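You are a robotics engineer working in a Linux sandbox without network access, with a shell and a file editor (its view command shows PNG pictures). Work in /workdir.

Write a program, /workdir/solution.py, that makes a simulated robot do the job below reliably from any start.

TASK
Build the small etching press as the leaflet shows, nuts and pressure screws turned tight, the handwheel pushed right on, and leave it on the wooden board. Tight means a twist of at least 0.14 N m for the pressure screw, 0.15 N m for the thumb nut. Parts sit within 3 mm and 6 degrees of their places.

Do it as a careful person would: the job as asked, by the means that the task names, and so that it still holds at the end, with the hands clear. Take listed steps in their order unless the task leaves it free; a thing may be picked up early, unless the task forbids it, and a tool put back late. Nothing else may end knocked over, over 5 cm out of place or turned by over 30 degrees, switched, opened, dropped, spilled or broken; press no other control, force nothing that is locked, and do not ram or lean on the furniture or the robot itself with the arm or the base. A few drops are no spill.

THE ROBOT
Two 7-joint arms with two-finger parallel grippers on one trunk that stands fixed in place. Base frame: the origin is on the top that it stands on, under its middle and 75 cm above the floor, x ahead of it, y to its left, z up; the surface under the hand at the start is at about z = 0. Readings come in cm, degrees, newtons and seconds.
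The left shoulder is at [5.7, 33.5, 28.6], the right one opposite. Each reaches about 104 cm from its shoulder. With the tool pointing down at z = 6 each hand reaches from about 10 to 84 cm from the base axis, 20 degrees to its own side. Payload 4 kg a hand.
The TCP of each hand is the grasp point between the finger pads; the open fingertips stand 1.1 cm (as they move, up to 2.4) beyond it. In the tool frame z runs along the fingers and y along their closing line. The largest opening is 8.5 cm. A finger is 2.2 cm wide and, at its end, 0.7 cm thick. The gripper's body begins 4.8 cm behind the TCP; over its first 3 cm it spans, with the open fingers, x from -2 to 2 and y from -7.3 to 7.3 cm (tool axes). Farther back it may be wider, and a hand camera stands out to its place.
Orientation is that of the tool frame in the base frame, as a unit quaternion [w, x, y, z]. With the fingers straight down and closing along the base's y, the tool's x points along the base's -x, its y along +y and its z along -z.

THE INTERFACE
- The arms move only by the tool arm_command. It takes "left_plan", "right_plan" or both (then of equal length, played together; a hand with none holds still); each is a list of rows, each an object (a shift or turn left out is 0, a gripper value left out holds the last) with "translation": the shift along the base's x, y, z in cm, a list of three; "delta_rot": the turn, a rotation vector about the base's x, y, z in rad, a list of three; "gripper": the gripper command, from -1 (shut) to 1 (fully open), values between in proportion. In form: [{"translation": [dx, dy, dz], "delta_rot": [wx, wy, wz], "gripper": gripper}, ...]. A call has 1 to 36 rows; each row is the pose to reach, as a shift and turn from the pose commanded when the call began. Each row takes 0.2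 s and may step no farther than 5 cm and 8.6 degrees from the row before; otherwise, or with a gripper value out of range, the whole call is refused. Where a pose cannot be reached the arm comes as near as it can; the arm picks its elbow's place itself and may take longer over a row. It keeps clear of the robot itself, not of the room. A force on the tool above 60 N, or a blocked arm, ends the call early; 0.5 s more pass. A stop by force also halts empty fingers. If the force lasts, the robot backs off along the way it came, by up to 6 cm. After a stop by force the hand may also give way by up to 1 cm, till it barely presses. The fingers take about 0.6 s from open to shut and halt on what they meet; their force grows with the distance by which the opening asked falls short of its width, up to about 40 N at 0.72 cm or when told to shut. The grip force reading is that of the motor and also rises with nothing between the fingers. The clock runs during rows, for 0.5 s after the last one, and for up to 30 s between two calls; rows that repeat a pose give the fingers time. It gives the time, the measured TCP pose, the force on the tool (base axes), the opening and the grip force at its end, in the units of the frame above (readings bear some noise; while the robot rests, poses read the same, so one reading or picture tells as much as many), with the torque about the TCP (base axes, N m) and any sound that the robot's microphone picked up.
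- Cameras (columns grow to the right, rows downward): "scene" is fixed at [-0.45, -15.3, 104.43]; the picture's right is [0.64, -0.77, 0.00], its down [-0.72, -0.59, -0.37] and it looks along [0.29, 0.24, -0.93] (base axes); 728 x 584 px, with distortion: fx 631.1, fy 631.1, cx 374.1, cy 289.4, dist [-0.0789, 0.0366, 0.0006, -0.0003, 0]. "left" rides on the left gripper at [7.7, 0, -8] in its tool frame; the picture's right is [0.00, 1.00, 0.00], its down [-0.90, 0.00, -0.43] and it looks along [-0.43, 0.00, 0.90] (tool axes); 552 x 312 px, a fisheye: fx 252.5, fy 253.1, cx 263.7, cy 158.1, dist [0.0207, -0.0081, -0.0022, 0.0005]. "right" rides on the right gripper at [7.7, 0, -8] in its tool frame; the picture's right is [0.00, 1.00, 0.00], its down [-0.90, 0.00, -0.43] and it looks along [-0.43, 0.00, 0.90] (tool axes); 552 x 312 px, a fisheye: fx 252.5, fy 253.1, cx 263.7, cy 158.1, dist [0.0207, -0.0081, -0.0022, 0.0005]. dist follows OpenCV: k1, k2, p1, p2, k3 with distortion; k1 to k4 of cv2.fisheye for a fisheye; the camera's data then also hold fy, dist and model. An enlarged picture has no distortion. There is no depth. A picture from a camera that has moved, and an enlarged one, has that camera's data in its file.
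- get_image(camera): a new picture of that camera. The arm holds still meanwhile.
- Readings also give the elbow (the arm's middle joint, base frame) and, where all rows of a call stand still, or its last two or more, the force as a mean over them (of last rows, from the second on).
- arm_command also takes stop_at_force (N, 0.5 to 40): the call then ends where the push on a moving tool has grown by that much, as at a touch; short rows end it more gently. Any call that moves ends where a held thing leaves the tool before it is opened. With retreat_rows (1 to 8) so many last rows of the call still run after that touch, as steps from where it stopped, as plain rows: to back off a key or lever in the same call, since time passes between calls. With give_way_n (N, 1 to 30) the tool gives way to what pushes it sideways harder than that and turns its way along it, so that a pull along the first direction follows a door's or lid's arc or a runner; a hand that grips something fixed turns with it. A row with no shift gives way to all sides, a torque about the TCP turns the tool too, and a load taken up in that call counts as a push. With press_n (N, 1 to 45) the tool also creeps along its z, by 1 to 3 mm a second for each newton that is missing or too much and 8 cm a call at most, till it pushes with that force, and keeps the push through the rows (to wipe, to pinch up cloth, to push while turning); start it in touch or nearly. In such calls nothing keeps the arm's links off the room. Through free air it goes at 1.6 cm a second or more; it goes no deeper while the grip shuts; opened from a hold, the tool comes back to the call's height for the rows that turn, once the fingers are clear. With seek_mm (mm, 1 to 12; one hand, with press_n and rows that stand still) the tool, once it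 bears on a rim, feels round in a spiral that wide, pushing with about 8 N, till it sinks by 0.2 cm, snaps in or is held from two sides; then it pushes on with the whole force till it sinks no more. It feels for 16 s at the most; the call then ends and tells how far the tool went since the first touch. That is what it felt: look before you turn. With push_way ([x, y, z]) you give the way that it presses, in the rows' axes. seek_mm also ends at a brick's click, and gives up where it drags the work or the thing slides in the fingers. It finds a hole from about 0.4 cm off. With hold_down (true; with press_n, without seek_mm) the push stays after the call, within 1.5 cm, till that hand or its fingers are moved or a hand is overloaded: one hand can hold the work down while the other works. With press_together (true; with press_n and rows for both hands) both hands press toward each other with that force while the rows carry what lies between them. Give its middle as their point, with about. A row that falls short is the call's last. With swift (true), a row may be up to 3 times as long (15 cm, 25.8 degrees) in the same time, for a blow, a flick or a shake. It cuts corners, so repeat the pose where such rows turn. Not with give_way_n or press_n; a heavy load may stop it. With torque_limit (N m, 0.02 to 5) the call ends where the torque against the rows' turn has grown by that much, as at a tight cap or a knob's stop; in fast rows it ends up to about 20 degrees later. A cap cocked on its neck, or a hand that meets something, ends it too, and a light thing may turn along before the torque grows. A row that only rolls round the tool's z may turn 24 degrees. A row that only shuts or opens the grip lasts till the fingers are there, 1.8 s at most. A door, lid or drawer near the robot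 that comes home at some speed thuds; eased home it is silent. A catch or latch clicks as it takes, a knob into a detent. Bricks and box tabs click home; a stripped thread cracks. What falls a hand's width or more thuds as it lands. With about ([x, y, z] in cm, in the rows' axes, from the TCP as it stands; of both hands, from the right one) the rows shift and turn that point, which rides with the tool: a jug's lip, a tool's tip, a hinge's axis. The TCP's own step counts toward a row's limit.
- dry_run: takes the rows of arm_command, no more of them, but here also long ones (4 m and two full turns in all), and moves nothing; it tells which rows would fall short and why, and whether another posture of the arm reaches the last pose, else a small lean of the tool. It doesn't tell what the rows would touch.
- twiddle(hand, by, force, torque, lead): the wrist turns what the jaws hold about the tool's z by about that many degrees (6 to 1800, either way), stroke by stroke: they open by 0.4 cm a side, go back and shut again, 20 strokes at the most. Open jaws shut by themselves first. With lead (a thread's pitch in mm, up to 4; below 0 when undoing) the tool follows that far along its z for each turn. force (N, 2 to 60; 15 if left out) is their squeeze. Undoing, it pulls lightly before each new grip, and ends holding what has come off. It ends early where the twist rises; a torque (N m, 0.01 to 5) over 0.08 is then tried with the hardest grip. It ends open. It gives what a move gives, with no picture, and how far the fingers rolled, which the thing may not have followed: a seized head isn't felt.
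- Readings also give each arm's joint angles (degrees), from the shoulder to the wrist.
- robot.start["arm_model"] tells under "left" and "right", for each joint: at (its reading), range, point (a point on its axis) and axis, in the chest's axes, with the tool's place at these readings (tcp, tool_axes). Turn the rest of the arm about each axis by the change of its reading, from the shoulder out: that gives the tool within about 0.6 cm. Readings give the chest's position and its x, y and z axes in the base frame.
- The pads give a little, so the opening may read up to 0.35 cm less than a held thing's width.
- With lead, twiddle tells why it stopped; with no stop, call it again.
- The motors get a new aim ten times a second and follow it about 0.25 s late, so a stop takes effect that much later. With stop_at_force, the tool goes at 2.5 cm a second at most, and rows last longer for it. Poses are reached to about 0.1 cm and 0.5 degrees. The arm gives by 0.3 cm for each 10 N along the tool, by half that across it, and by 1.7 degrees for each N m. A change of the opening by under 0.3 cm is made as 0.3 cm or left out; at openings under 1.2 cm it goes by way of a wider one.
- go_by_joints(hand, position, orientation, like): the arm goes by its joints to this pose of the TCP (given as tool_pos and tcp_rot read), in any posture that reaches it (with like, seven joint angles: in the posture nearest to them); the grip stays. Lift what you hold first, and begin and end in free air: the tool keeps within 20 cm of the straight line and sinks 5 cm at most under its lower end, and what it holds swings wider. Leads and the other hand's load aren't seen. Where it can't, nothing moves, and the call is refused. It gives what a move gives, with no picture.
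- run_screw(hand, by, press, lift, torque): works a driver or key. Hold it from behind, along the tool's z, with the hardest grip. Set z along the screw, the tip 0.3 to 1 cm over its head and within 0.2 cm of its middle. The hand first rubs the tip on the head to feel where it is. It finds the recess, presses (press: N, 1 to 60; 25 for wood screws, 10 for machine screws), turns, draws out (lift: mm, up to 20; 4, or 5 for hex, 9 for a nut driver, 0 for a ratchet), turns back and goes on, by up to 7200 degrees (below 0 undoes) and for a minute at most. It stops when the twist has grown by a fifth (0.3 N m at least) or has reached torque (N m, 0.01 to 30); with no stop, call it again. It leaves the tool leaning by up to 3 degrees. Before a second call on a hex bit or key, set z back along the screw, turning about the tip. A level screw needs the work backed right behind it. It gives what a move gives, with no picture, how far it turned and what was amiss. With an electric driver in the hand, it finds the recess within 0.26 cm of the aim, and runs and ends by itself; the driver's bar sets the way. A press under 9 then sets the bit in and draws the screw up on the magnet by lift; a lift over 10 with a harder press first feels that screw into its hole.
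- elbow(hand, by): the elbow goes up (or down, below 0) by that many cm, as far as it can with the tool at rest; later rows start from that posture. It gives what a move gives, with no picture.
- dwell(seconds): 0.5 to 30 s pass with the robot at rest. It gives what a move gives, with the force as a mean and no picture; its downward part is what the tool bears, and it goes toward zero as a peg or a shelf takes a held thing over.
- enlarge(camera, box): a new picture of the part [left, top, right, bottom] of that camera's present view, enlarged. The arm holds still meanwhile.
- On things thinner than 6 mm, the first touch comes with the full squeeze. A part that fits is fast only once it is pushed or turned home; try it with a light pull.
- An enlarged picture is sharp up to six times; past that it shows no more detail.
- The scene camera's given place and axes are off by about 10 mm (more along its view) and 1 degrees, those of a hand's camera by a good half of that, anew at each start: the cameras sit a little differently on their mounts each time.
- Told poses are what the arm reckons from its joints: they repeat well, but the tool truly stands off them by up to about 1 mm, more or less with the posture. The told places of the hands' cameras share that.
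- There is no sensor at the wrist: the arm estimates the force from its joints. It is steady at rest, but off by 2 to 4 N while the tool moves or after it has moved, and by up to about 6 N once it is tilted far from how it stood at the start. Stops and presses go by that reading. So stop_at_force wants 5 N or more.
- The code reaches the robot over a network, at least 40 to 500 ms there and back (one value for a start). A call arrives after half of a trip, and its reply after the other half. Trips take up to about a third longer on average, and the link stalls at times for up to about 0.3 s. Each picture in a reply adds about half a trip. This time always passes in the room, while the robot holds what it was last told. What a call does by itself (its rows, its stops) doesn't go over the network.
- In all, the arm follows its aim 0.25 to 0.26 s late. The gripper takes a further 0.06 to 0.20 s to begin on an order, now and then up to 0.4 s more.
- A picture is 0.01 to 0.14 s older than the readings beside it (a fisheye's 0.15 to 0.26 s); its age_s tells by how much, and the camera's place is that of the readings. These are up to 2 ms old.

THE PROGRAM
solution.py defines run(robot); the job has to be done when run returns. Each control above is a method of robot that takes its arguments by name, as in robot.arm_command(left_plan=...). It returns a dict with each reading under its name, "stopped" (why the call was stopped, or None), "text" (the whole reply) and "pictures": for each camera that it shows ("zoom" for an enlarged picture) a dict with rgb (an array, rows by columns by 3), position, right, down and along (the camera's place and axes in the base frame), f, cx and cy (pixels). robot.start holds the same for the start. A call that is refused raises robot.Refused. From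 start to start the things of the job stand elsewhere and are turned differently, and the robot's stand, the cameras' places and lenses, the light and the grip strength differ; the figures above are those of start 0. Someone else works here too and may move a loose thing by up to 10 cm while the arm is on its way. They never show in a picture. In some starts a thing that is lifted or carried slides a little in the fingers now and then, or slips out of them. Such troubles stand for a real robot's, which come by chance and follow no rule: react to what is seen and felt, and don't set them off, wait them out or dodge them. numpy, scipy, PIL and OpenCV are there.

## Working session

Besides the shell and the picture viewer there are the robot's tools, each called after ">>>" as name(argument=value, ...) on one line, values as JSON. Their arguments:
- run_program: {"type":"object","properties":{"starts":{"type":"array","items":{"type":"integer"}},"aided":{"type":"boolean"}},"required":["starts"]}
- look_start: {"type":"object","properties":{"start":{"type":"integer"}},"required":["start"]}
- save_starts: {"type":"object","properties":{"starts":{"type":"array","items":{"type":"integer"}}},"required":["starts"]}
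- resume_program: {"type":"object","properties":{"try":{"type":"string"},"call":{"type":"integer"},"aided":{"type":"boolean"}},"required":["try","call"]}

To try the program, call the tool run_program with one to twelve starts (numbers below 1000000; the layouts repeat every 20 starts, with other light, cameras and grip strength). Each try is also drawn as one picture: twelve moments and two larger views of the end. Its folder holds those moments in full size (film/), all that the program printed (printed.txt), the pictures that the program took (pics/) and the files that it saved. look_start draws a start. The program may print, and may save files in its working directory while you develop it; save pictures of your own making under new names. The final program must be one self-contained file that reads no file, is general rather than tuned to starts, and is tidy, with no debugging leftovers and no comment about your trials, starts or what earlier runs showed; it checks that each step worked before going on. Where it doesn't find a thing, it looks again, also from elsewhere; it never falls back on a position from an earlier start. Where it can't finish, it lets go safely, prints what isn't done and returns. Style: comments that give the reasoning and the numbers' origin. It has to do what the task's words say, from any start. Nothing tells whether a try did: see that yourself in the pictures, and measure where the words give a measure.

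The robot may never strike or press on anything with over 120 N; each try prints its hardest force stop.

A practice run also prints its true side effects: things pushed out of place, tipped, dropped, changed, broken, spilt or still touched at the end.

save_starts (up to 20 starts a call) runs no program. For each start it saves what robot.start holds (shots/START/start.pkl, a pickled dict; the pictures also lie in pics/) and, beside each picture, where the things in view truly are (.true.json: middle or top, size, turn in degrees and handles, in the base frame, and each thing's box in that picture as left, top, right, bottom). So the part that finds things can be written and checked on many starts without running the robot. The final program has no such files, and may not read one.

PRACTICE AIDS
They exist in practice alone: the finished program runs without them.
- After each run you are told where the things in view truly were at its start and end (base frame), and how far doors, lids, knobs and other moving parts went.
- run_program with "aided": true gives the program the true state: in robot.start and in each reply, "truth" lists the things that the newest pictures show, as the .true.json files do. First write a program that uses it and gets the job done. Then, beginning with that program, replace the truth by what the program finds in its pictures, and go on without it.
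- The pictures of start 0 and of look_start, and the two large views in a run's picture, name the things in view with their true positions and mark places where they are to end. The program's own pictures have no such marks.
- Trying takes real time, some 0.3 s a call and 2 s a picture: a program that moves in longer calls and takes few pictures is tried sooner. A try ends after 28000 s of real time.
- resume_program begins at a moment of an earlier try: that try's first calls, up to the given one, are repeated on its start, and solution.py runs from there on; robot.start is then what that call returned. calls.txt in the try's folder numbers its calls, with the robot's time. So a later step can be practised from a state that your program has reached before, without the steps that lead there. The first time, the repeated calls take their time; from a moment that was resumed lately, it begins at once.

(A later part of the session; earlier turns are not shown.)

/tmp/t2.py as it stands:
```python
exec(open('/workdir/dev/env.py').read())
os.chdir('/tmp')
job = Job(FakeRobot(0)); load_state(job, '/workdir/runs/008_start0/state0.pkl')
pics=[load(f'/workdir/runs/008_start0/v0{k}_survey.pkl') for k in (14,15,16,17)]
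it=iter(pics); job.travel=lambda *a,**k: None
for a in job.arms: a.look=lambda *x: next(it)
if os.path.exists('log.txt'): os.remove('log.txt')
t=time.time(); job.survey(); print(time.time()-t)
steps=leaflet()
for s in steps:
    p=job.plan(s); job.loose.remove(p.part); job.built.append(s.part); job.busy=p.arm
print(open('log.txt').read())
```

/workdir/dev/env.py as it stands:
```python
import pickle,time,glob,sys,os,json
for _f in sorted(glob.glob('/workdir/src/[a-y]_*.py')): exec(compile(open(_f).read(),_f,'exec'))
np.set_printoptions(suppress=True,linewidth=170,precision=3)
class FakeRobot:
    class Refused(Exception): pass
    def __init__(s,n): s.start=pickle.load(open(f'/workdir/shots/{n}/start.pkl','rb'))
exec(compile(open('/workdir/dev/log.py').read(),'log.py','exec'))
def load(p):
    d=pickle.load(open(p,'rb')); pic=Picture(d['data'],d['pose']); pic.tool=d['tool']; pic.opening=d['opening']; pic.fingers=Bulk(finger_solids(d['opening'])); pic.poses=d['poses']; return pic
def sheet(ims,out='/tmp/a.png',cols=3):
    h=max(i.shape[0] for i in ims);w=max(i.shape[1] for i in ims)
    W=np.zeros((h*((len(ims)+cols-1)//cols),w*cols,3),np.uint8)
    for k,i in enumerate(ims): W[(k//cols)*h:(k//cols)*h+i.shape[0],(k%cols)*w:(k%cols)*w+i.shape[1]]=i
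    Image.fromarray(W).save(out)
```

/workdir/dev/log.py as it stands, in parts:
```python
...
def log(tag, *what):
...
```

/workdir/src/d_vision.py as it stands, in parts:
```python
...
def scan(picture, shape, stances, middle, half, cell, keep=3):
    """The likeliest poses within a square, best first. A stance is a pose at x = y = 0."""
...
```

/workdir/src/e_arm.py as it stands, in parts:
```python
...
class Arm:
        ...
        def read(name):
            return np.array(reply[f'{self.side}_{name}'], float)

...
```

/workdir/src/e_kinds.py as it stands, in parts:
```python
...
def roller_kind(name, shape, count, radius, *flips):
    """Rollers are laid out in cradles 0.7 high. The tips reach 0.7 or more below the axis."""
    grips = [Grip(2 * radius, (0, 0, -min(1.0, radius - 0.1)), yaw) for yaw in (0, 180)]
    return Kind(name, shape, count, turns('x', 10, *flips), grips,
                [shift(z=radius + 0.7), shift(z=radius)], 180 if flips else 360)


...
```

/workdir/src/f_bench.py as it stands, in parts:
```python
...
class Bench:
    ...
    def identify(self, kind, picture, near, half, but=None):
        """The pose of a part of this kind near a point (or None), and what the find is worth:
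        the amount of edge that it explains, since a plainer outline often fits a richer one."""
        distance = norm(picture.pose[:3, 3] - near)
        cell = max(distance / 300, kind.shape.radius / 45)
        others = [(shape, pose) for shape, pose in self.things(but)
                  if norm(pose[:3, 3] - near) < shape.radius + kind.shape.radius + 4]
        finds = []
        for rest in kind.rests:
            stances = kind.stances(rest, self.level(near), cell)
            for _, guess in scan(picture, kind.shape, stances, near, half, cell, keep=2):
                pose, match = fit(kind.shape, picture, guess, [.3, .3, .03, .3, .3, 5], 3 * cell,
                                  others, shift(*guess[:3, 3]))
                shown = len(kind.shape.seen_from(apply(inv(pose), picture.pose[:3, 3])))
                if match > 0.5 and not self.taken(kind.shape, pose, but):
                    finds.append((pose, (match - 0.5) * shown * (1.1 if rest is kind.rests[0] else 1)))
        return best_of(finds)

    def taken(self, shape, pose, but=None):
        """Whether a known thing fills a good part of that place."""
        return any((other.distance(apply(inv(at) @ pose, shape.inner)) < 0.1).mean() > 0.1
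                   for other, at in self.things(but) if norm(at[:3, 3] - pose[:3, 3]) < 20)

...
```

View /tmp/a.png

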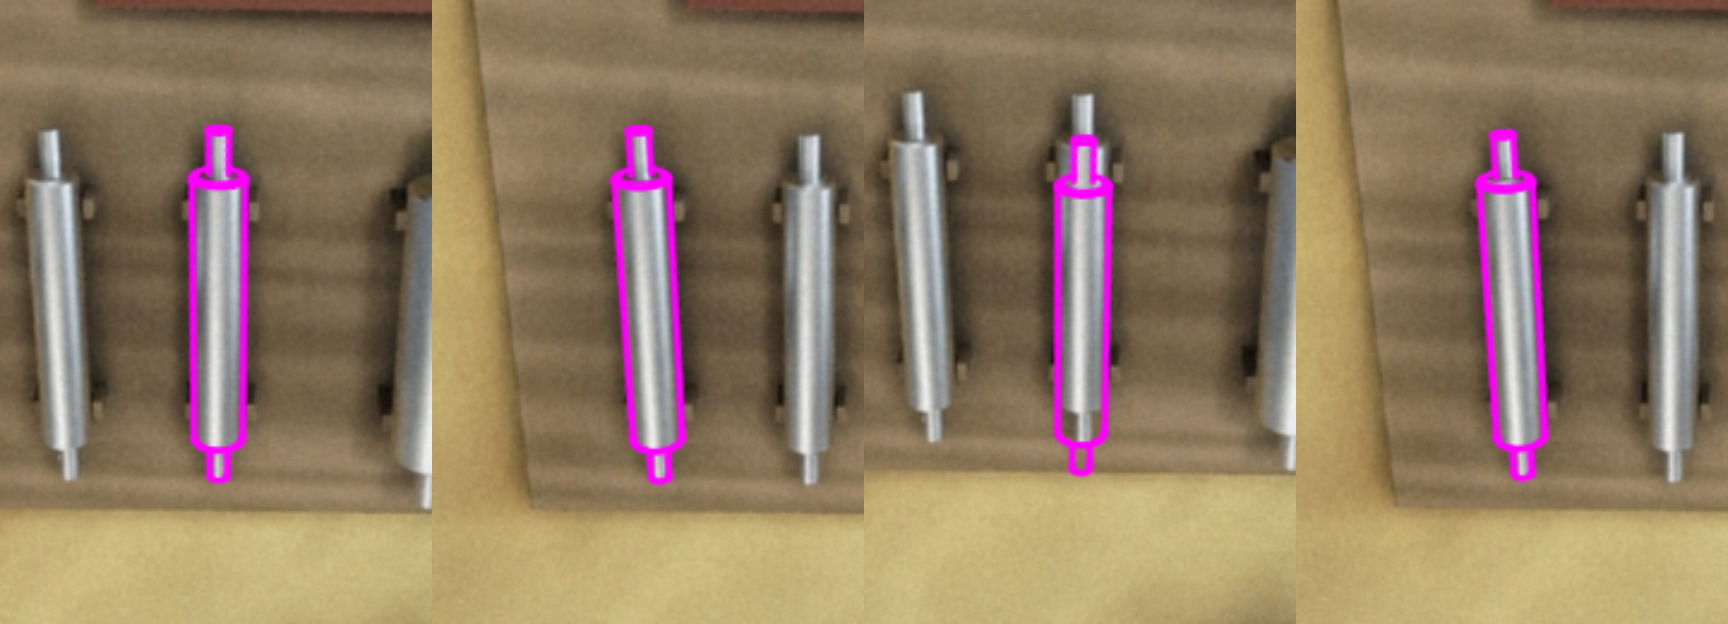

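```bash
cd /workdir; cat > dev/sub.py <<'EOF'
def sub(path, old, new):
    path = '/workdir/src/' + path
    s = open(path).read(); assert s.count(old) == 1, (path, old, s.count(old)); open(path, 'w').write(s.replace(old, new))
EOF
python3 - <<'EOF'
exec(open('/workdir/dev/sub.py').read())
sub('f_bench.py', "for _, guess in scan(picture, kind.shape, stances, near, half, cell, keep=2):", "for score, guess in scan(picture, kind.shape, stances, near, half, cell, keep=2):")
sub('f_bench.py', "if match > 0.5 and not self.taken(kind.shape, pose, but):\n                    finds.append((pose, (match - 0.5) * shown * (1.1 if rest is kind.rests[0] else 1)))",
 "if match > 0.45 and match + score > 1.2 and not self.taken(kind.shape, pose, but):\n                    finds.append((pose, (match + score - 1) * shown * (1.1 if rest is kind.rests[0] else 1)))\n                log('   cand', kind.name, pose, score, match, shown)")
sub('e_kinds.py', "-min(1.0, radius - 0.1)", "-min(1.0, radius - 0.2)")
sub('e_kinds.py', "The tips reach 0.7 or more", "The tips reach 0.6 or more")
EOF
python3 /tmp/t2.py 2>&1 | grep -v cand | cut -c1-250; grep -E "cand (bear|thumb|press)" /tmp/log.txt | awk '$(NF-1)>0.45' | cut -c1-120 | head -70
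```

```text
40.987833976745605
Traceback (most recent call last):
  File "/tmp/t2.py", line 11, in <module>
    p=job.plan(s); job.loose.remove(p.part); job.built.append(s.part); job.busy=p.arm
                                    ^^^^^^
AttributeError: 'NoneType' object has no attribute 'part'
[0|0s]    cand pressure screw [ 31.83  -17.891   0.898] [ 0.01  0.01 26.37] 1.271 0.935 214
[0|0s]    cand pressure screw [ 31.827 -23.888   0.898] [ 0.01 -0.04 27.58] 1.218 0.941 205
[0|0s]    cand pressure screw [ 31.828 -23.889   0.898] [-0.   -0.04 27.58] 1.211 0.932 205
[0|0s]    cand pressure screw [ 31.827 -23.89    0.898] [ 0.01 -0.05  0.24] 1.241 0.937 206
[0|0s]    cand bearing block [22.836 25.666  1.698] [ 0.03  0.03 -0.1 ] 1.020 0.847 723
[0|0s]    cand bearing block [22.858 25.656  1.698] [  -0.82 -179.98   -0.06] 0.883 0.761 493
[0|0s]    cand bearing block [29.844 25.64   1.697] [-0.03  0.09 -0.29] 0.978 0.863 728
[0|0s]    cand bearing block [29.855 25.63   1.698] [  -0.6  -179.94    0.03] 0.858 0.827 497
[0|0s]    cand bearing block [29.779 -3.392  1.7  ] [-0.05  0.07  0.21] 0.762 0.591 737
[0|0s]    cand bearing block [29.79  -3.391  1.7  ] [   0.29 -179.92    0.1 ] 0.999 0.948 501
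[0|0s]    cand bearing block [22.861 -3.503  1.701] [0.01 0.05 0.04] 0.522 0.493 711
[0|0s]    cand bearing block [22.871 -3.384  1.699] [  -0.53 -179.94   -0.04] 0.749 0.902 484
[0|0s]    cand bearing block [40.132 -9.842  1.699] [   0.45 -179.93   -0.03] 0.651 0.493 496
[0|0s]    cand bearing block [40.219 -8.6    1.7  ] [  -3.54 -179.88   -0.03] 0.474 0.490 499
[0|0s]    cand thumb nut [ 40.043 -15.593   0.899] [ 0.01 -0.   -0.13] 1.382 0.923 210
[0|0s]    cand thumb nut [ 39.993 -10.033   0.9  ] [-0.02 -0.03 -0.12] 1.386 0.935 217
[0|0s]    cand thumb nut [ 40.035 -21.193   0.899] [ 0.   -0.01  0.18] 1.379 0.978 216
[0|0s]    cand thumb nut [37.904 -2.518  0.899] [ 0.01 -0.02  0.06] 1.375 0.983 209
[0|0s]    cand thumb nut [37.903 -2.518  0.899] [ 0.01 -0.02 -0.05] 1.381 0.972 209
[0|0s]    cand thumb nut [37.904 -2.518  0.899] [ 0.01 -0.02  0.08] 1.396 0.983 209
[0|0s]    cand thumb nut [37.903 -2.519  0.899] [ 0.01 -0.02 -0.03] 1.386 0.972 209
[0|0s]    cand thumb nut [ 40.035 -21.193   0.899] [ 0.   -0.01  0.18] 1.388 0.978 216
[0|0s]    cand thumb nut [ 40.042 -15.592   0.899] [ 0.01 -0.    0.03] 1.394 0.923 211
```

```bash
cd /workdir && grep -v cand /tmp/log.txt | tail -60; cat /tmp/t2.py; wc -l src/*.py dev/*.py
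```

```text
[0|0s] survey bed 0 [41.319 34.76   2.058] [ 0.01 -0.12 -0.28]
[0|0s] survey upper roller 0 [ 28.856 -10.847   3.392] [-0.03 -0.09 -0.01]
[0|0s] survey lower roller 0 [26.859 33.17   2.996] [-0.01  0.1  -0.24]
[0|0s] survey guide roller 0 [26.878 45.168  2.398] [ 0.   -0.   -0.08] [26.889 40.182  2.396] [-0.01  0.02 -0.19]
[0|0s] survey handwheel 0 [ 23.829 -20.879   4.887] [-0.04  0.23  0.49]
[0|0s] survey bridge 0 [44.984 -7.37   1.992] [-0.   -0.07 -0.11] [ 45.036 -18.519   1.998] [ 0.  -0.  -0.1]
[0|0s] survey pressure screw 0 [ 31.83  -17.891   0.898] [ 0.01  0.01 26.37] [ 31.827 -23.89    0.898] [ 0.01 -0.05  0.24]
[0|0s] survey bearing block 0 [22.836 25.666  1.698] [ 0.03  0.03 -0.1 ] [29.844 25.64   1.697] [-0.03  0.09 -0.29] [29.79  -3.391  1.7  ] [   0.29 -179.92    0.1 ] [22.871 -3.384  1.699] [  -0.53 -179.94   -0.04]
[0|0s] survey thumb nut 0 [ 40.035 -21.193   0.899] [ 0.   -0.01  0.18] [37.904 -2.518  0.899] [ 0.01 -0.02  0.08] [ 39.993 -10.033   0.9  ] [-0.02 -0.03 -0.12] [ 40.042 -15.592   0.899] [ 0.01 -0.    0.03]
[0|0s] survey -> v001_survey
[0|0s] survey -> v002_survey
[0|0s] survey -> v003_survey
[0|0s] survey -> v004_survey
[0|0s] plan bearing block 1.966 right [22.837 25.665  3.592] [ -0.     0.04 -90.1 ] 0.000
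[0|0s] plan bearing block 1.981 right [29.847 25.641  3.59 ] [ -0.09   0.04 -90.29] 0.000
[0|0s] plan lower roller 1.074 right [26.861 33.17   4.383] [  0.16   0.01 179.76] 0.000
[0|0s] plan guide roller 2.451 left [26.879 45.488  4.214] [  0.01  15.68 179.24] 0.000
[0|0s] plan guide roller 3.386 right [26.889 39.862  4.212] [ 9.99  0.01 -0.19] 0.000
[0|0s] plan bed 0.715 left [41.272 26.36   5.106] [ -0.18  -0.02 179.72] 0.000
[0|0s] plan upper roller 0.386 left [ 28.853 -10.846   4.705] [ -0.14   0.05 179.99] 0.000
[0|0s] plan bearing block 1.707 left [22.874 -3.385  4.292] [ 0.07  0.03 89.66] 1.250
[0|0s] plan bearing block inf
exec(open('/workdir/dev/env.py').read())
os.chdir('/tmp')
job = Job(FakeRobot(0)); load_state(job, '/workdir/runs/008_start0/state0.pkl')
pics=[load(f'/workdir/runs/008_start0/v0{k}_survey.pkl') for k in (14,15,16,17)]
it=iter(pics); job.travel=lambda *a,**k: None
for a in job.arms: a.look=lambda *x: next(it)
if os.path.exists('log.txt'): os.remove('log.txt')
t=time.time(); job.survey(); print(time.time()-t)
steps=leaflet()
for s in steps:
    p=job.plan(s); job.loose.remove(p.part); job.built.append(s.part); job.busy=p.arm
print(open('log.txt').read())
    67 src/a_base.py
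    97 src/b_shape.py
    69 src/c_kit.py
   176 src/d_vision.py
   172 src/e_arm.py
    68 src/e_kinds.py
   307 src/f_bench.py
   370 src/g_job.py
    95 dev/b_shape_old.py
    60 dev/dimfit.py
    14 dev/env.py
    26 dev/fit_frame.py
     7 dev/fit_frame2.py
     6 dev/fit_off.py
    43 dev/fit_parts.py
    17 dev/fit_parts2.py
    25 dev/fit_parts3.py
    88 dev/log.py
    13 dev/mont.py
    29 dev/rough.py
     3 dev/sub.py
    29 dev/t_cal.py
    24 dev/t_cal2.py
    55 dev/util.py
    13 dev/x_1.py
    14 dev/x_2.py
     5 dev/x_3.py
    24 dev/x_4.py
    51 dev/x_5.py
    64 dev/x_6.py
    13 dev/x_7.py
    60 dev/x_lib.py
    13 dev/x_survey.py
  2117 total
```

```bash
cd /workdir && cat src/a_base.py src/b_shape.py src/c_kit.py
```

```text
import functools
import itertools
import math

import cv2
import numpy as np
from scipy.optimize import least_squares
from scipy.spatial import ConvexHull
from scipy.spatial.transform import Rotation


# ----------------------------------------------------------------------------------------------
# Poses: 4 x 4 matrices, lengths in cm, angles in degrees
# ----------------------------------------------------------------------------------------------

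def shift(x=0.0, y=0.0, z=0.0):
    pose = np.eye(4)
    pose[:3, 3] = x, y, z
    return pose


def turn(x=0.0, y=0.0, z=0.0):
    """The pose that turns by this rotation vector."""
    pose = np.eye(4)
    pose[:3, :3] = cv2.Rodrigues(np.radians([float(x), float(y), float(z)]))[0]
    return pose


def pose_from(position, axes):
    """The pose with these x, y and z axes; they are told rounded, so they are squared up."""
    pose = shift(*position)
    pose[:3, :3] = Rotation.from_matrix(np.transpose(axes)).as_matrix()
    return pose


def inv(pose):
    back = np.eye(4)
    back[:3, :3] = pose[:3, :3].T
    back[:3, 3] = -pose[:3, :3].T @ pose[:3, 3]
    return back


def apply(pose, points):
    return np.asarray(points, float) @ pose[:3, :3].T + pose[:3, 3]


def nudged(pose, by):
    """The pose shifted by by[:3] and turned by by[3:], both in its own axes."""
    return pose @ shift(*by[:3]) @ turn(*by[3:6])


def turn_of(pose):
    return np.degrees(Rotation.from_matrix(pose[:3, :3]).as_rotvec())


def yaw_of(pose):
    return math.degrees(math.atan2(pose[1, 0], pose[0, 0]))


def wrap(angle, period=360.0):
    return (angle + period / 2) % period - period / 2


def norm(vector):
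    return float(np.linalg.norm(vector))


# ----------------------------------------------------------------------------------------------
# Shapes: unions of convex solids, with the edges that a camera can see on them
# ----------------------------------------------------------------------------------------------

def box(xs, ys, zs):
    return np.array(list(itertools.product(xs, ys, zs)), float)


def slab(xs, outline):
    """A convex outline of (y, z) corners, drawn out along x."""
    return np.array([(x, y, z) for x in xs for y, z in outline], float)


def lathe(profile, axis=2, at=(0, 0, 0), sides=32):
    """A convex body of revolution from (place along the axis, radius) pairs."""
    angles = np.arange(sides) * 2 * np.pi / sides
    points = np.array([(r * np.cos(a), r * np.sin(a), h) for h, r in profile for a in angles])
    return np.roll(points, axis + 1, axis=1) + at


def mirrored(solids, *axes):
    for axis in axes:
        solids = solids + [solid * np.where(np.arange(3) == axis, -1, 1) for solid in solids]
    return solids


class Bulk:
    """A union of convex solids, each given by its corners."""

    def __init__(self, solids):
        self.hulls = [ConvexHull(solid) for solid in solids]
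        self.corners = np.vstack(solids)
        planes = [np.unique(hull.equations.round(5) + 0.0, axis=0) for hull in self.hulls]
        self.planes = np.vstack(planes)
        self.firsts = np.cumsum([0] + [len(p) for p in planes[:-1]])

    def distance(self, points):
        """How far the points lie outside (never too much; below 0 inside)."""
        heights = points @ self.planes[:, :3].T + self.planes[:, 3]
        return np.maximum.reduceat(heights, self.firsts, axis=1).min(axis=1)

    def hides(self, points, eye):
        """Which points lie behind the bulk as seen from the eye; its outer 0.012 don't count."""
        here = (points @ self.planes[:, :3].T + self.planes[:, 3] + 0.012).astype(np.float32)
        there = (self.planes[:, :3] @ eye + self.planes[:, 3] + 0.012).astype(np.float32)
        cross = here / np.where(abs(here - there) < 1e-6, np.float32(1e-6), here - there)
        enter = np.maximum.reduceat(np.where(here > 0, np.where(there > 0, 2, cross), 0),
                                    self.firsts, axis=1)
        leave = np.minimum.reduceat(np.where(there > 0, cross, 1), self.firsts, axis=1)
        return (enter < leave).any(axis=1)


class Shape(Bulk):
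    """A bulk with points along its edges. Loops are the rims of holes; blunt solids show no edge."""

    def __init__(self, colour, solids, loops=(), blunt=(), step=0.15):
        super().__init__([*solids, *blunt])
        self.colour = colour
        low, high = self.corners.min(axis=0), self.corners.max(axis=0)
        self.bounds = box(*zip(low, high))
        spots = np.random.default_rng(0).uniform(low, high, (2000, 3))
        self.inner = spots[self.distance(spots) < -0.03][:150]
        edges = [(a, b, np.zeros((2, 3))) for loop in loops for a, b in zip(loop, np.roll(loop, 1, 0))]
        for hull in self.hulls[:len(solids)]:
            for face, others in enumerate(hull.neighbors):
                for k, other in enumerate(others):
                    normals = hull.equations[[face, other], :3]
                    if other > face and normals[0] @ normals[1] < 0.9999:
                        edges.append((*hull.points[np.delete(hull.simplices[face], k)], normals))
        dots = [(a + (b - a) * (k + 0.5) / count, (b - a) / norm(b - a), normals)
                for a, b, normals in edges for count in [max(1, round(norm(b - a) / step))]
                for k in range(count)]
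        self.points, self.ways, self.faces = (np.array(column) for column in zip(*dots))
        # Facets that meet at under 35 degrees stand for a round face: only its outline shows.
        self.round = (self.faces[:, 0] * self.faces[:, 1]).sum(1) > math.cos(math.radians(35))
        self.real = self._on_crease()
        self.radius = np.linalg.norm(self.corners, axis=1).max()

    def _on_crease(self):
        """False on seams: there half or all of a small ring round the edge is inside the shape."""
        first = np.cross(self.ways, [0.31, 0.53, 0.79])
        first /= np.linalg.norm(first, axis=1, keepdims=True)
        second = np.cross(self.ways, first)
        inside = sum(self.distance(self.points + 0.01 * (np.cos(a) * first + np.sin(a) * second))
                     < 1e-4 for a in np.arange(24) * np.pi / 12)
        is_loop = ~self.faces.any(axis=(1, 2))
        return is_loop | np.where(self.round, inside < 14, (abs(inside - 12) > 1) & (inside < 23))

    def seen_from(self, eye, most=None):
        """The numbers of the edge points that show, thinned out to about so many."""
        facing = np.einsum('nij,nj->ni', self.faces, eye - self.points)
        shown = np.flatnonzero(self.real & (~self.round | (facing[:, 0] * facing[:, 1] < 0)))
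        if most and len(shown) > 2 * most:
            shown = shown[np.linspace(0, len(shown) - 1, 2 * most).astype(int)]
        return shown[~self.hides(self.points[shown], eye)]


# ----------------------------------------------------------------------------------------------
# The kit, measured in enlarged pictures. Each part has the axes that it has in the built press:
# x along the rollers, y along the bed, z up
# ----------------------------------------------------------------------------------------------

BOARD = 0.9  # the board's top over the table


def rim(radius, at, axis=2, sides=24):
    return lathe([(0, radius)], axis, at, sides)


def frame_shape():
    """A base with two cheeks; each has a slot for the blocks, two notches and two studs."""
    cheek = [slab((5.0, 6.0), outline) for outline in (
        [(0, .8), (1.22, .8), (1.22, 1.4), (0, 1.4)],
        [(1.22, .8), (3.6, .8), (3.6, 7.8), (1.42, 7.8), (1.22, 7.5)],
        [(3.6, .8), (4.6, .8), (4.6, 4.6), (3.6, 5.8)],
        [(4.6, .8), (5.87, .8), (5.87, 4.1), (5.6, 4.6), (4.6, 4.6)],
        [(5.87, .8), (6.53, .8), (6.53, 2.9), (5.87, 2.9)],
        [(6.53, .8), (8.4, .8), (7.6, 4.6), (6.8, 4.6), (6.53, 4.1)])]
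    stud = lathe([(7.8, .3), (9.55, .3), (9.7, .2)], at=(5.5, 2.7, 0), sides=16)
    return Shape('green', mirrored(cheek + [stud], 0, 1), blunt=[box((-6.6, 6.6), (-9, 9), (0, .8))])


def block_shape():
    """About its middle, with the seat for the journal upward; the flanges straddle the cheek."""
    web = [slab((-.825, .825), outline) for outline in (
        [(0, -.8), (.29, -.8), (.29, -.1), (0, -.1)],
        [(.29, -.8), (.513, -.8), (.513, .11), (.29, -.1)],
        [(.513, -.8), (1.08, -.8), (1.2, -.6), (1.2, .6), (1.08, .8), (.79, .8), (.513, .4)])]
    flange = slab((.525, .825), [(.95, -.8), (1.4, -.8), (1.6, -.6), (1.6, .6), (1.4, .8), (.95, .8)])
    return Shape('brass', mirrored(mirrored(web, 1) + mirrored([flange], 0, 1)), step=0.06)


def roller_shape(radius, journal, reach, *more):
    barrel = lathe([(-4.6, radius - .09), (-4.51, radius), (4.51, radius), (4.6, radius - .09)], 0)
    return Shape('steel', [barrel, lathe([(-reach, journal), (reach, journal)], 0, sides=24), *more], step=0.1)


def wheel_shape():
    """A rim in 36 pieces, six spokes and a hub with a hexagonal hole."""
    piece = [(x, r * math.cos(a), r * math.sin(a)) for x in (-.6, .6) for r in (3.1, 4.0)
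             for a in np.radians([0, 10])]
    spoke = lathe([(1.0, .3), (3.2, .3)], 1, sides=12)
    return Shape('red', [lathe([(-.9, 1.1), (.9, 1.1)], 0, sides=24)]
                 + [apply(turn(x=a), piece) for a in range(0, 360, 10)]
                 + [apply(turn(x=a), spoke) for a in range(0, 360, 60)],
                 loops=[rim(.52, (x, 0, 0), 0, 6) for x in (-.9, .9)], step=0.12)


PLANK = Shape('brown', [box((-15, 15), (-41, 41), (-BOARD, 0))], step=0.6)
FRAME = frame_shape()
BLOCK = block_shape()
LOWER_ROLLER = roller_shape(1.4, .5, 6.4)
GUIDE_ROLLER = roller_shape(.8, .3, 6.0)
HEX_END = Shape('steel', [lathe([(-9.2, .326), (-8.8, .5), (-6.8, .5)], 0, sides=6)], step=0.04)
UPPER_ROLLER = roller_shape(1.8, .5, 6.8, HEX_END.corners)
BED = Shape('brown', [box((-4.9, 4.9), (-9, 9), (0, .6))] + mirrored([box((-2.5, 2.5), (7.8, 9), (.6, 2.2))], 1))
BRIDGE = Shape('green', [box((-.9, .9), (-3.7, 3.7), (-.4, .4))],
               loops=[rim(r, (0, y, z)) for r, y in ((.356, -2.7), (.437, 0), (.356, 2.7))
                      for z in (-.4, .4)], step=0.08)
NUT = Shape('brass', [lathe([(.4, 1.05), (1.3, 1.05)], sides=12), lathe([(0, .7), (.4, .7)], sides=24)],
            loops=[rim(.33, (0, 0, z)) for z in (0, 1.3)], step=0.06)
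SCREW = Shape('black', [lathe([(0, .4), (3.53, .4)], sides=24), lathe([(3.53, 1.5), (4.52, 1.5)], sides=12)],
              blunt=[lathe([(4.52, 1.3), (4.7, .5)], sides=12)], step=0.08)
WHEEL = wheel_shape()
```

```bash
cd /workdir && cat src/d_vision.py src/e_arm.py
```

```text
# ----------------------------------------------------------------------------------------------
# Vision: a shape is found and measured by laying its edges on those of a picture
# ----------------------------------------------------------------------------------------------

def camera_pose(data):
    return pose_from(data['position'], [data['right'], data['down'], data['along']])


def tinted(image, colour):
    """Which pixels have this colour. Ratios of the channels don't change with the light;
    the wood lies at about 0.17 (red over green) and 0.26 (green over blue), the cloth near it."""
    red, green, blue = np.moveaxis(np.log(image + 8), -1, 0)
    warm, yellow, bright = red - green, green - blue, image.max(axis=-1)
    grey = (abs(warm) < 0.11) & (abs(yellow) < 0.11)
    return {'brass': (yellow > 0.58) | (bright > 245) & (warm < 0.1) & (image[..., 1] > 240),
            'steel': grey & (bright > 90),
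            'black': grey & (bright < 150) | (bright < 45),
            'brown': (warm > yellow + 0.08) & (warm < 0.75),
            'red': warm > yellow + 0.5,
            'green': warm < -0.1}[colour]


class Picture:
    """An enlarged (so undistorted) picture from a hand's camera."""

    def __init__(self, data, pose):
        self.pose = pose
        self.focal = data['f']
        self.centre = np.array([data['cx'], data['cy']])
        self.image = cv2.GaussianBlur(data['rgb'].astype(np.float32), (0, 0), 0.9)
        self.size = np.array(self.image.shape[1::-1])

    def pixels(self, in_camera):
        return self.centre + self.focal * in_camera[..., :2] / np.maximum(in_camera[..., 2:], 0.1)

    def project(self, points):
        return self.pixels(apply(inv(self.pose), points))

    def on_level(self, pixels, level):
        """Where the rays through these pixels meet a level."""
        rays = np.insert((np.asarray(pixels, float) - self.centre) / self.focal, 2, 1, axis=-1)
        rays = rays @ self.pose[:3, :3].T
        return self.pose[:3, 3] + rays * (level - self.pose[2, 3]) / rays[..., 2:]

    def covers(self, pixels, margin=5):
        return ((pixels > margin) & (pixels < self.size - margin)).all(axis=-1)

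    def sample(self, pixels):
        return cv2.remap(self.image, pixels.astype(np.float32), None, cv2.INTER_LINEAR,
                         borderMode=cv2.BORDER_REPLICATE)

    def nearest_edges(self, pixels, along, reach):
        """Across each model edge: how many pixels off the picture's edge lies, and its weight."""
        across = along[:, ::-1] * (-1, 1)
        step = max(0.5, reach / 20)
        steps = np.arange(-reach - 2 * step, reach + 2.01 * step, step)
        line = pixels[:, None] + steps[None, :, None] * across[:, None]
        colours = sum(self.sample(line + k * along[:, None]) for k in (-2, 0, 2)) / 3
        slope = np.linalg.norm(colours[:, 2:] - colours[:, :-2], axis=2) / (2 * step)
        before, here, after = slope[:, :-2], slope[:, 1:-1], slope[:, 2:]
        # Past 12 levels a pixel an edge is beyond doubt, so from there on nearness decides.
        merit = ((here >= after) & (here > before)) * np.minimum(here, 12 + 0.1 * here)
        merit = merit * np.exp(-(steps[2:-2] / reach) ** 2)
        best = np.arange(len(pixels)), merit.argmax(axis=1)
        bend = np.minimum(before[best] - 2 * here[best] + after[best], -1e-6)
        offset = steps[2:-2][best[1]] + step * 0.5 * (before[best] - after[best]) / bend
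        # Grain and soft shadows stay under about 2.5 levels a pixel.
        weight = np.clip((here[best] - 2.5) / 6, 0, 1) * (merit[best] > 0)
        return across, np.where(weight > 0, offset, 0), weight


def edges_in(picture, shape, in_camera, screens, most):
    """The shape's edge points that the picture shows: points, pixels and directions."""
    eye = inv(in_camera)[:3, 3]
    shown = shape.seen_from(eye, most)
    for screen, screen_pose in screens:
        to_screen = inv(screen_pose) @ picture.pose @ in_camera
        shown = shown[~screen.hides(apply(to_screen, shape.points[shown]), apply(to_screen, eye))]
    points = shape.points[shown]
    seen = apply(in_camera, points)
    pixels = picture.pixels(seen)
    along = picture.pixels(apply(in_camera, points + 0.01 * shape.ways[shown])) - pixels
    length = np.linalg.norm(along, axis=1)
    # An edge seen end on has no direction in the picture.
    keep = picture.covers(pixels) & (length > 0.002 * picture.focal / np.maximum(seen[:, 2], 0.1))
    return points[keep], pixels[keep], along[keep] / length[keep, None]


def adjust(shape, picture, in_camera, spread, reach, screens):
    """Robust least squares for the unknowns x of in_camera(x), the shape's pose in the camera.

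    spread says how far each unknown may be expected from 0, and reach how many pixels the edges
    may be off at first. Gives x and the share of the edge points that then match.
    """
    spread = np.asarray(spread, float)
    x = np.zeros(len(spread))
    for reach in [r for r in reach * 0.6 ** np.arange(8) if r > 3.2] + [3, 2.5, 2.5]:
        points, pixels, along = edges_in(picture, shape, in_camera(x), screens, 500)
        if len(points) < 12:
            return x, 0.0
        across, offset, weight = picture.nearest_edges(pixels, along, reach)
        moved = [picture.pixels(apply(in_camera(x + 1e-3 * unit), points)) - pixels
                 for unit in np.eye(len(x))]
        slope = 1e3 * (np.array(moved) * across).sum(axis=2).T
        step = np.zeros(len(x))
        for _ in range(6):
            # Neighbouring points share their errors, so four of them count as one.
            trust = weight / (1 + ((slope @ step - offset) / (reach / 3)) ** 2) / 4
            firmness = slope.T @ (slope * trust[:, None]) + np.diag(spread ** -2)
            step = np.linalg.solve(firmness, slope.T @ (trust * offset) - x / spread ** 2)
        x = x + step
    # The shapes are true to about 0.02 cm, which in a close picture is more than a pixel.
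    near = max(1.2, 0.025 * picture.focal / norm(in_camera(x)[:3, 3]))
    return x, float(np.mean(np.minimum(1, 2 * weight) * (abs(slope @ step - offset) < near)))


def plan_view(picture, colour, level, centre, half, cell):
    """A level square as the picture shows it: its edges, with doubled angles so that they have
    no sign, and where it has the colour."""
    line = np.arange(-round(half / cell), round(half / cell) + 1) * cell
    xs, ys = np.meshgrid(centre[0] + line, centre[1] + line)
    pixels = picture.project(np.dstack([xs, ys, np.full_like(xs, level)]))
    image = cv2.GaussianBlur(picture.sample(pixels), (0, 0), 0.6)
    gx, gy = (cv2.Sobel(image, cv2.CV_32F, *way, scale=1 / 8) for way in ((1, 0), (0, 1)))
    field = np.dstack([(gx * gx - gy * gy).sum(2), 2 * (gx * gy).sum(2)])
    # Saturating at about 7 levels a cell makes faint and glaring edges count alike.
    field /= np.linalg.norm(field, axis=2, keepdims=True) + 7 ** 2
    field = np.dstack([field, tinted(image, colour)])
    return np.float32(field * picture.covers(pixels, 2)[..., None])


def scan(picture, shape, stances, middle, half, cell, keep=3):
    """The likeliest poses within a square, best first. A stance is a pose at x = y = 0."""
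    span, pad = math.ceil(half / cell), math.ceil(1.5 * shape.radius / cell) + 2
    eye, middle = picture.pose[:3, 3], np.array(middle[:2])
    level = apply(stances[0], shape.inner)[:, 2].mean()
    field = plan_view(picture, shape.colour, level, middle, (span + pad) * cell, cell)
    if field[..., 2].sum() * cell ** 2 < 0.5:
        return []

    def flat(points):
        rays = apply(pose, points) - eye
        return (eye[:2] + rays[:, :2] * (level - eye[2]) / rays[:, 2:] - middle) / cell

    scores = []
    for stance in stances:
        pose = shift(*middle) @ stance
        shown = shape.seen_from(apply(inv(pose), eye), 120)
        spots = flat(np.vstack([shape.points[shown], shape.inner]))
        ways = flat(shape.points[shown] + 0.01 * shape.ways[shown]) - spots[:len(shown)]
        angle = 2 * np.arctan2(ways[:, 1], ways[:, 0])
        # The edges make up two thirds of the score and the colour one third.
        weights = np.vstack([np.c_[-np.cos(angle), -np.sin(angle), 0 * angle] / len(angle),
                             np.tile([0, 0, 0.5 / len(shape.inner)], (len(shape.inner), 1))])
        cells = np.clip(np.round(spots).astype(int) + pad, 0, 2 * pad)
        low, high = cells.min(axis=0), cells.max(axis=0)
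        stencil = np.zeros((*(high - low + 1)[::-1], 3), np.float32)
        np.add.at(stencil, tuple((cells - low).T[::-1]), weights)
        part = field[low[1]:high[1] + 2 * span + 1, low[0]:high[0] + 2 * span + 1]
        scores.append(cv2.matchTemplate(np.ascontiguousarray(part), stencil, cv2.TM_CCORR))
    best, which = np.max(scores, axis=0), np.argmax(scores, axis=0)
    apart = 2 * round(0.4 / cell) + 1
    peaks = np.argwhere(best >= cv2.dilate(best, np.ones((apart, apart))))
    peaks = peaks[np.argsort(-best[tuple(peaks.T)])[:keep]]
    return [(float(best[row, column]),
             shift(*middle + (np.array([column, row]) - span) * cell) @ stances[which[row, column]])
            for row, column in peaks]


def colour_share(picture, shape, pose):
    """How much of what the picture shows of the shape has the shape's colour."""
    pixels = picture.project(apply(pose, shape.inner))
    pixels = pixels[picture.covers(pixels)]
    return tinted(picture.sample(pixels[None]), shape.colour).mean() if len(pixels) else 0.0


# ----------------------------------------------------------------------------------------------
# An arm: its kinematics, its gripper's bulk, its moves and its camera
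# ----------------------------------------------------------------------------------------------

DOWN = turn(y=180)  # fingers down, closing along y, with the camera on the side of -x
WIDEST = 8.5


def tool_pose(x, y, z, yaw=0.0):
    return shift(x, y, z) @ turn(z=yaw) @ DOWN


def tip_depth(opening):
    """The fingertips beyond the TCP: they swing on 5.75 cm links, and stand at 1.1 when open."""
    return 1.1 + math.sqrt(5.75 ** 2 - (opening / 2 - 0.55) ** 2) - 4.4


def finger_solids(opening):
    half, tip = opening / 2, tip_depth(opening)
    pad = box((-1.1, 1.1), (half, half + .7), (tip - 3.75, tip))
    backing = slab((-.7, .7), [(half + .7, tip - .1), (half + 1.4, tip - .8),
                               (half + 1.4, tip - 3.75), (half + .7, tip - 3.75)])
    links = slab((-1.95, 1.95), [(half + .1, tip - 3.9), (half + 1.5, tip - 3.75), (half + 3.1, tip - 5),
                                 (half + 3.1, tip - 6.5), (3.5, -9), (.7, -7)])
    return mirrored([pad, backing, links], 1)


@functools.cache
def hand_shape(opening):
    """The fingers, the gripper's body, the wrist, the camera and the sensor head on the wrist."""
    return Shape('black', finger_solids(opening) + [
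        box((-2, 2), (-3.7, 3.7), (-7.8, -4.8)), lathe([(-7.8, 3.8), (-14, 3.8)], sides=12),
        lathe([(-14, 4.7), (-33, 4.7)], sides=12), box((3, 9.4), (-1.8, 1.8), (-10, -6.4)),
        box((3, 7.6), (-4.5, 4.5), (-19, -15))], step=1.0)


class Slipped(Exception):
    """The part is no longer in the fingers as it was taken."""


class Arm:
    def __init__(self, robot, side):
        self.robot, self.side = robot, side
        self.holding = 0.0  # the width of the part in the fingers
        self.note(robot.start)
        self.lens = robot.start['pictures'][side]
        self.mount = inv(self.pose) @ camera_pose(self.lens)
        model = robot.start['arm_model'][side]
        chest = pose_from(robot.start['chest position'], robot.start['chest axes'])
        self.pivots = apply(chest, model['point'])
        self.axes = np.array(model['axis']) @ chest[:3, :3].T
        self.home = chest @ pose_from(model['tcp'], model['tool_axes'])
        self.home_joints, self.limits = np.array(model['at']), np.array(model['range'])
        self.shoulder = self.pivots[1]

    def note(self, reply):
        def read(name):
            return np.array(reply[f'{self.side}_{name}'], float)

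        self.pose = shift(*read('tool_pos'))
        self.pose[:3, :3] = Rotation.from_quat(np.roll(read('tcp_rot'), -1)).as_matrix()
        self.joints, self.force = read('joint angles'), read('force')
        self.opening = float(read('opening'))
        self.reply = reply
        if self.opening < self.holding - 0.35:
            self.holding = 0.0
            raise Slipped
        return reply

    # Kinematics

    def forward(self, joints):
        """The tool's pose, and how it shifts (cm) and turns (rad) per rad of each joint."""
        moved, pivots, axes = np.eye(4), [], []
        for pivot, axis, angle in zip(self.pivots, self.axes, joints - self.home_joints):
            pivots.append(apply(moved, pivot))
            axes.append(moved[:3, :3] @ axis)
            moved = moved @ shift(*pivot) @ turn(*axis * angle) @ shift(*-pivot)
        pose = moved @ self.home
        return pose, np.hstack([np.cross(axes, pose[:3, 3] - np.array(pivots)), axes]).T

    def solve(self, pose):
        """The joints for a pose with the elbow straight up (joint 3 at 0), or None."""
        wrist = apply(pose, (0, 0, -31)) - self.shoulder
        # An upper arm of 42 and a forearm of 31.4 cm, folded by 143 to 16 degrees, span this.
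        span = norm(wrist)
        if not 25.4 < span < 72.7:
            return None
        bend = 180 - math.degrees(math.acos((42 ** 2 + 31.4 ** 2 - span ** 2) / (2 * 42 * 31.4)))
        lift = math.degrees(math.acos(wrist[2] / span) - math.asin(31.4 * math.sin(math.radians(bend)) / span))
        heading = math.degrees(math.atan2(wrist[1], wrist[0]))
        joints = np.array([heading * np.sign(self.axes[0, 2]), lift, 0, bend, 0, 180 - lift - bend, 0])
        joints[6] = turn_of(inv(self.forward(joints)[0]) @ pose)[2] * np.sign(self.axes[6] @ self.home[:3, 2])
        for _ in range(25):
            reached, slopes = self.forward(joints)
            miss = np.r_[pose[:3, 3] - reached[:3, 3], np.radians(turn_of(pose @ inv(reached)))]
            if norm(miss[:3]) < 0.02 and norm(miss[3:]) < 0.001:
                joints = wrap(joints)
                spare = np.minimum(joints - self.limits[:, 0], self.limits[:, 1] - joints)
                return joints if spare.min() > 1.5 and spare[6] > 8 else None
            slopes[:, 2] = 0
            step = np.degrees(np.linalg.lstsq(slopes, miss, rcond=None)[0])
            joints = joints + step / max(1, abs(step).max() / 20)
        return None

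    # Moves

    def rows_to(self, goal, step, spin=0.0):
        """Rows along the straight line; spin says which way round the vertical the tool goes."""
        way = goal[:3, 3] - self.pose[:3, 3]
        rest = turn_of(turn(z=-spin) @ goal @ inv(self.pose))
        count = max(1, math.ceil(norm(way) / step), math.ceil((abs(spin) + norm(rest)) / 8))
        return [{'translation': list(way * part),
                 'delta_rot': list(np.radians(turn_of(turn(z=spin * part) @ turn(*rest * part))))}
                for part in np.arange(1, count + 1) / count]

    def play(self, rows, opening=None, **options):
        if opening is not None:
            rows = [{**row, 'gripper': min(1.0, 2 * opening / WIDEST - 1)} for row in rows]
        return self.note(self.robot.arm_command(**{f'{self.side}_plan': rows}, **options))

    def move(self, goal, opening=None, step=3.0, spin=0.0, **options):
        """Gives why the move was stopped, or None."""
        rows = self.rows_to(goal, step, spin)
        while len(rows) > 35:
            stopped = self.play(rows[:35], opening, **options)['stopped']
            if stopped:
                return stopped
            spin *= 1 - 35 / len(rows)
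            rows = self.rows_to(goal, step, spin)
        return self.play(rows + rows[-1:], opening, **options)['stopped']

    def settle(self, goal, within, way=(0, 0, 1)):
        """The joints stick by about 0.05 cm, so the last bit across the way is asked for again."""
        for _ in range(3):
            stopped, miss = self.move(goal), (self.pose - goal)[:3, 3]
            if stopped or norm(np.cross(miss, way)) < within and norm(miss) < 0.12:
                break
        return stopped

    def grip(self, opening):
        self.holding = 0.0
        self.play([{}] * 3, opening)
        return self.opening

    def twiddle(self, by, pitch, torque):
        """Gives how many degrees the fingers rolled, and whether they ended at that twist."""
        self.holding = 0.0
        reply = self.note(self.robot.twiddle(hand=self.side, by=by, lead=pitch, torque=torque))
        return abs(reply['fingers rolled']), 'torque asked for' in reply['text']

    def go_by_joints(self, pose, joints):
        quaternion = np.roll(Rotation.from_matrix(pose[:3, :3]).as_quat(), 1)
        self.note(self.robot.go_by_joints(hand=self.side, position=list(pose[:3, 3]),
                                          orientation=list(quaternion), like=list(joints)))

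    # The camera

    def look(self, points):
        """An enlarged picture that takes in these points. The fisheye is nearly equidistant."""
        rays = apply(inv(self.pose @ self.mount), points)
        off = np.hypot(rays[:, :1], rays[:, 1:2]) + 1e-9
        pixels = self.lens['f'] * np.arctan2(off, rays[:, 2:]) * rays[:, :2] / off
        pixels += self.lens['cx'], self.lens['cy']
        size = np.array(self.lens['rgb'].shape[1::-1])
        corners = np.clip(pixels.min(0), 0, size - 30), np.clip(pixels.max(0), 30, size)
        reply = self.robot.enlarge(camera=self.side, box=[int(v) for v in np.ravel(corners)])
        picture = Picture(reply['pictures']['zoom'], self.pose @ self.mount)
        picture.tool, picture.fingers = self.pose, Bulk(finger_solids(self.opening))
        return picture
```

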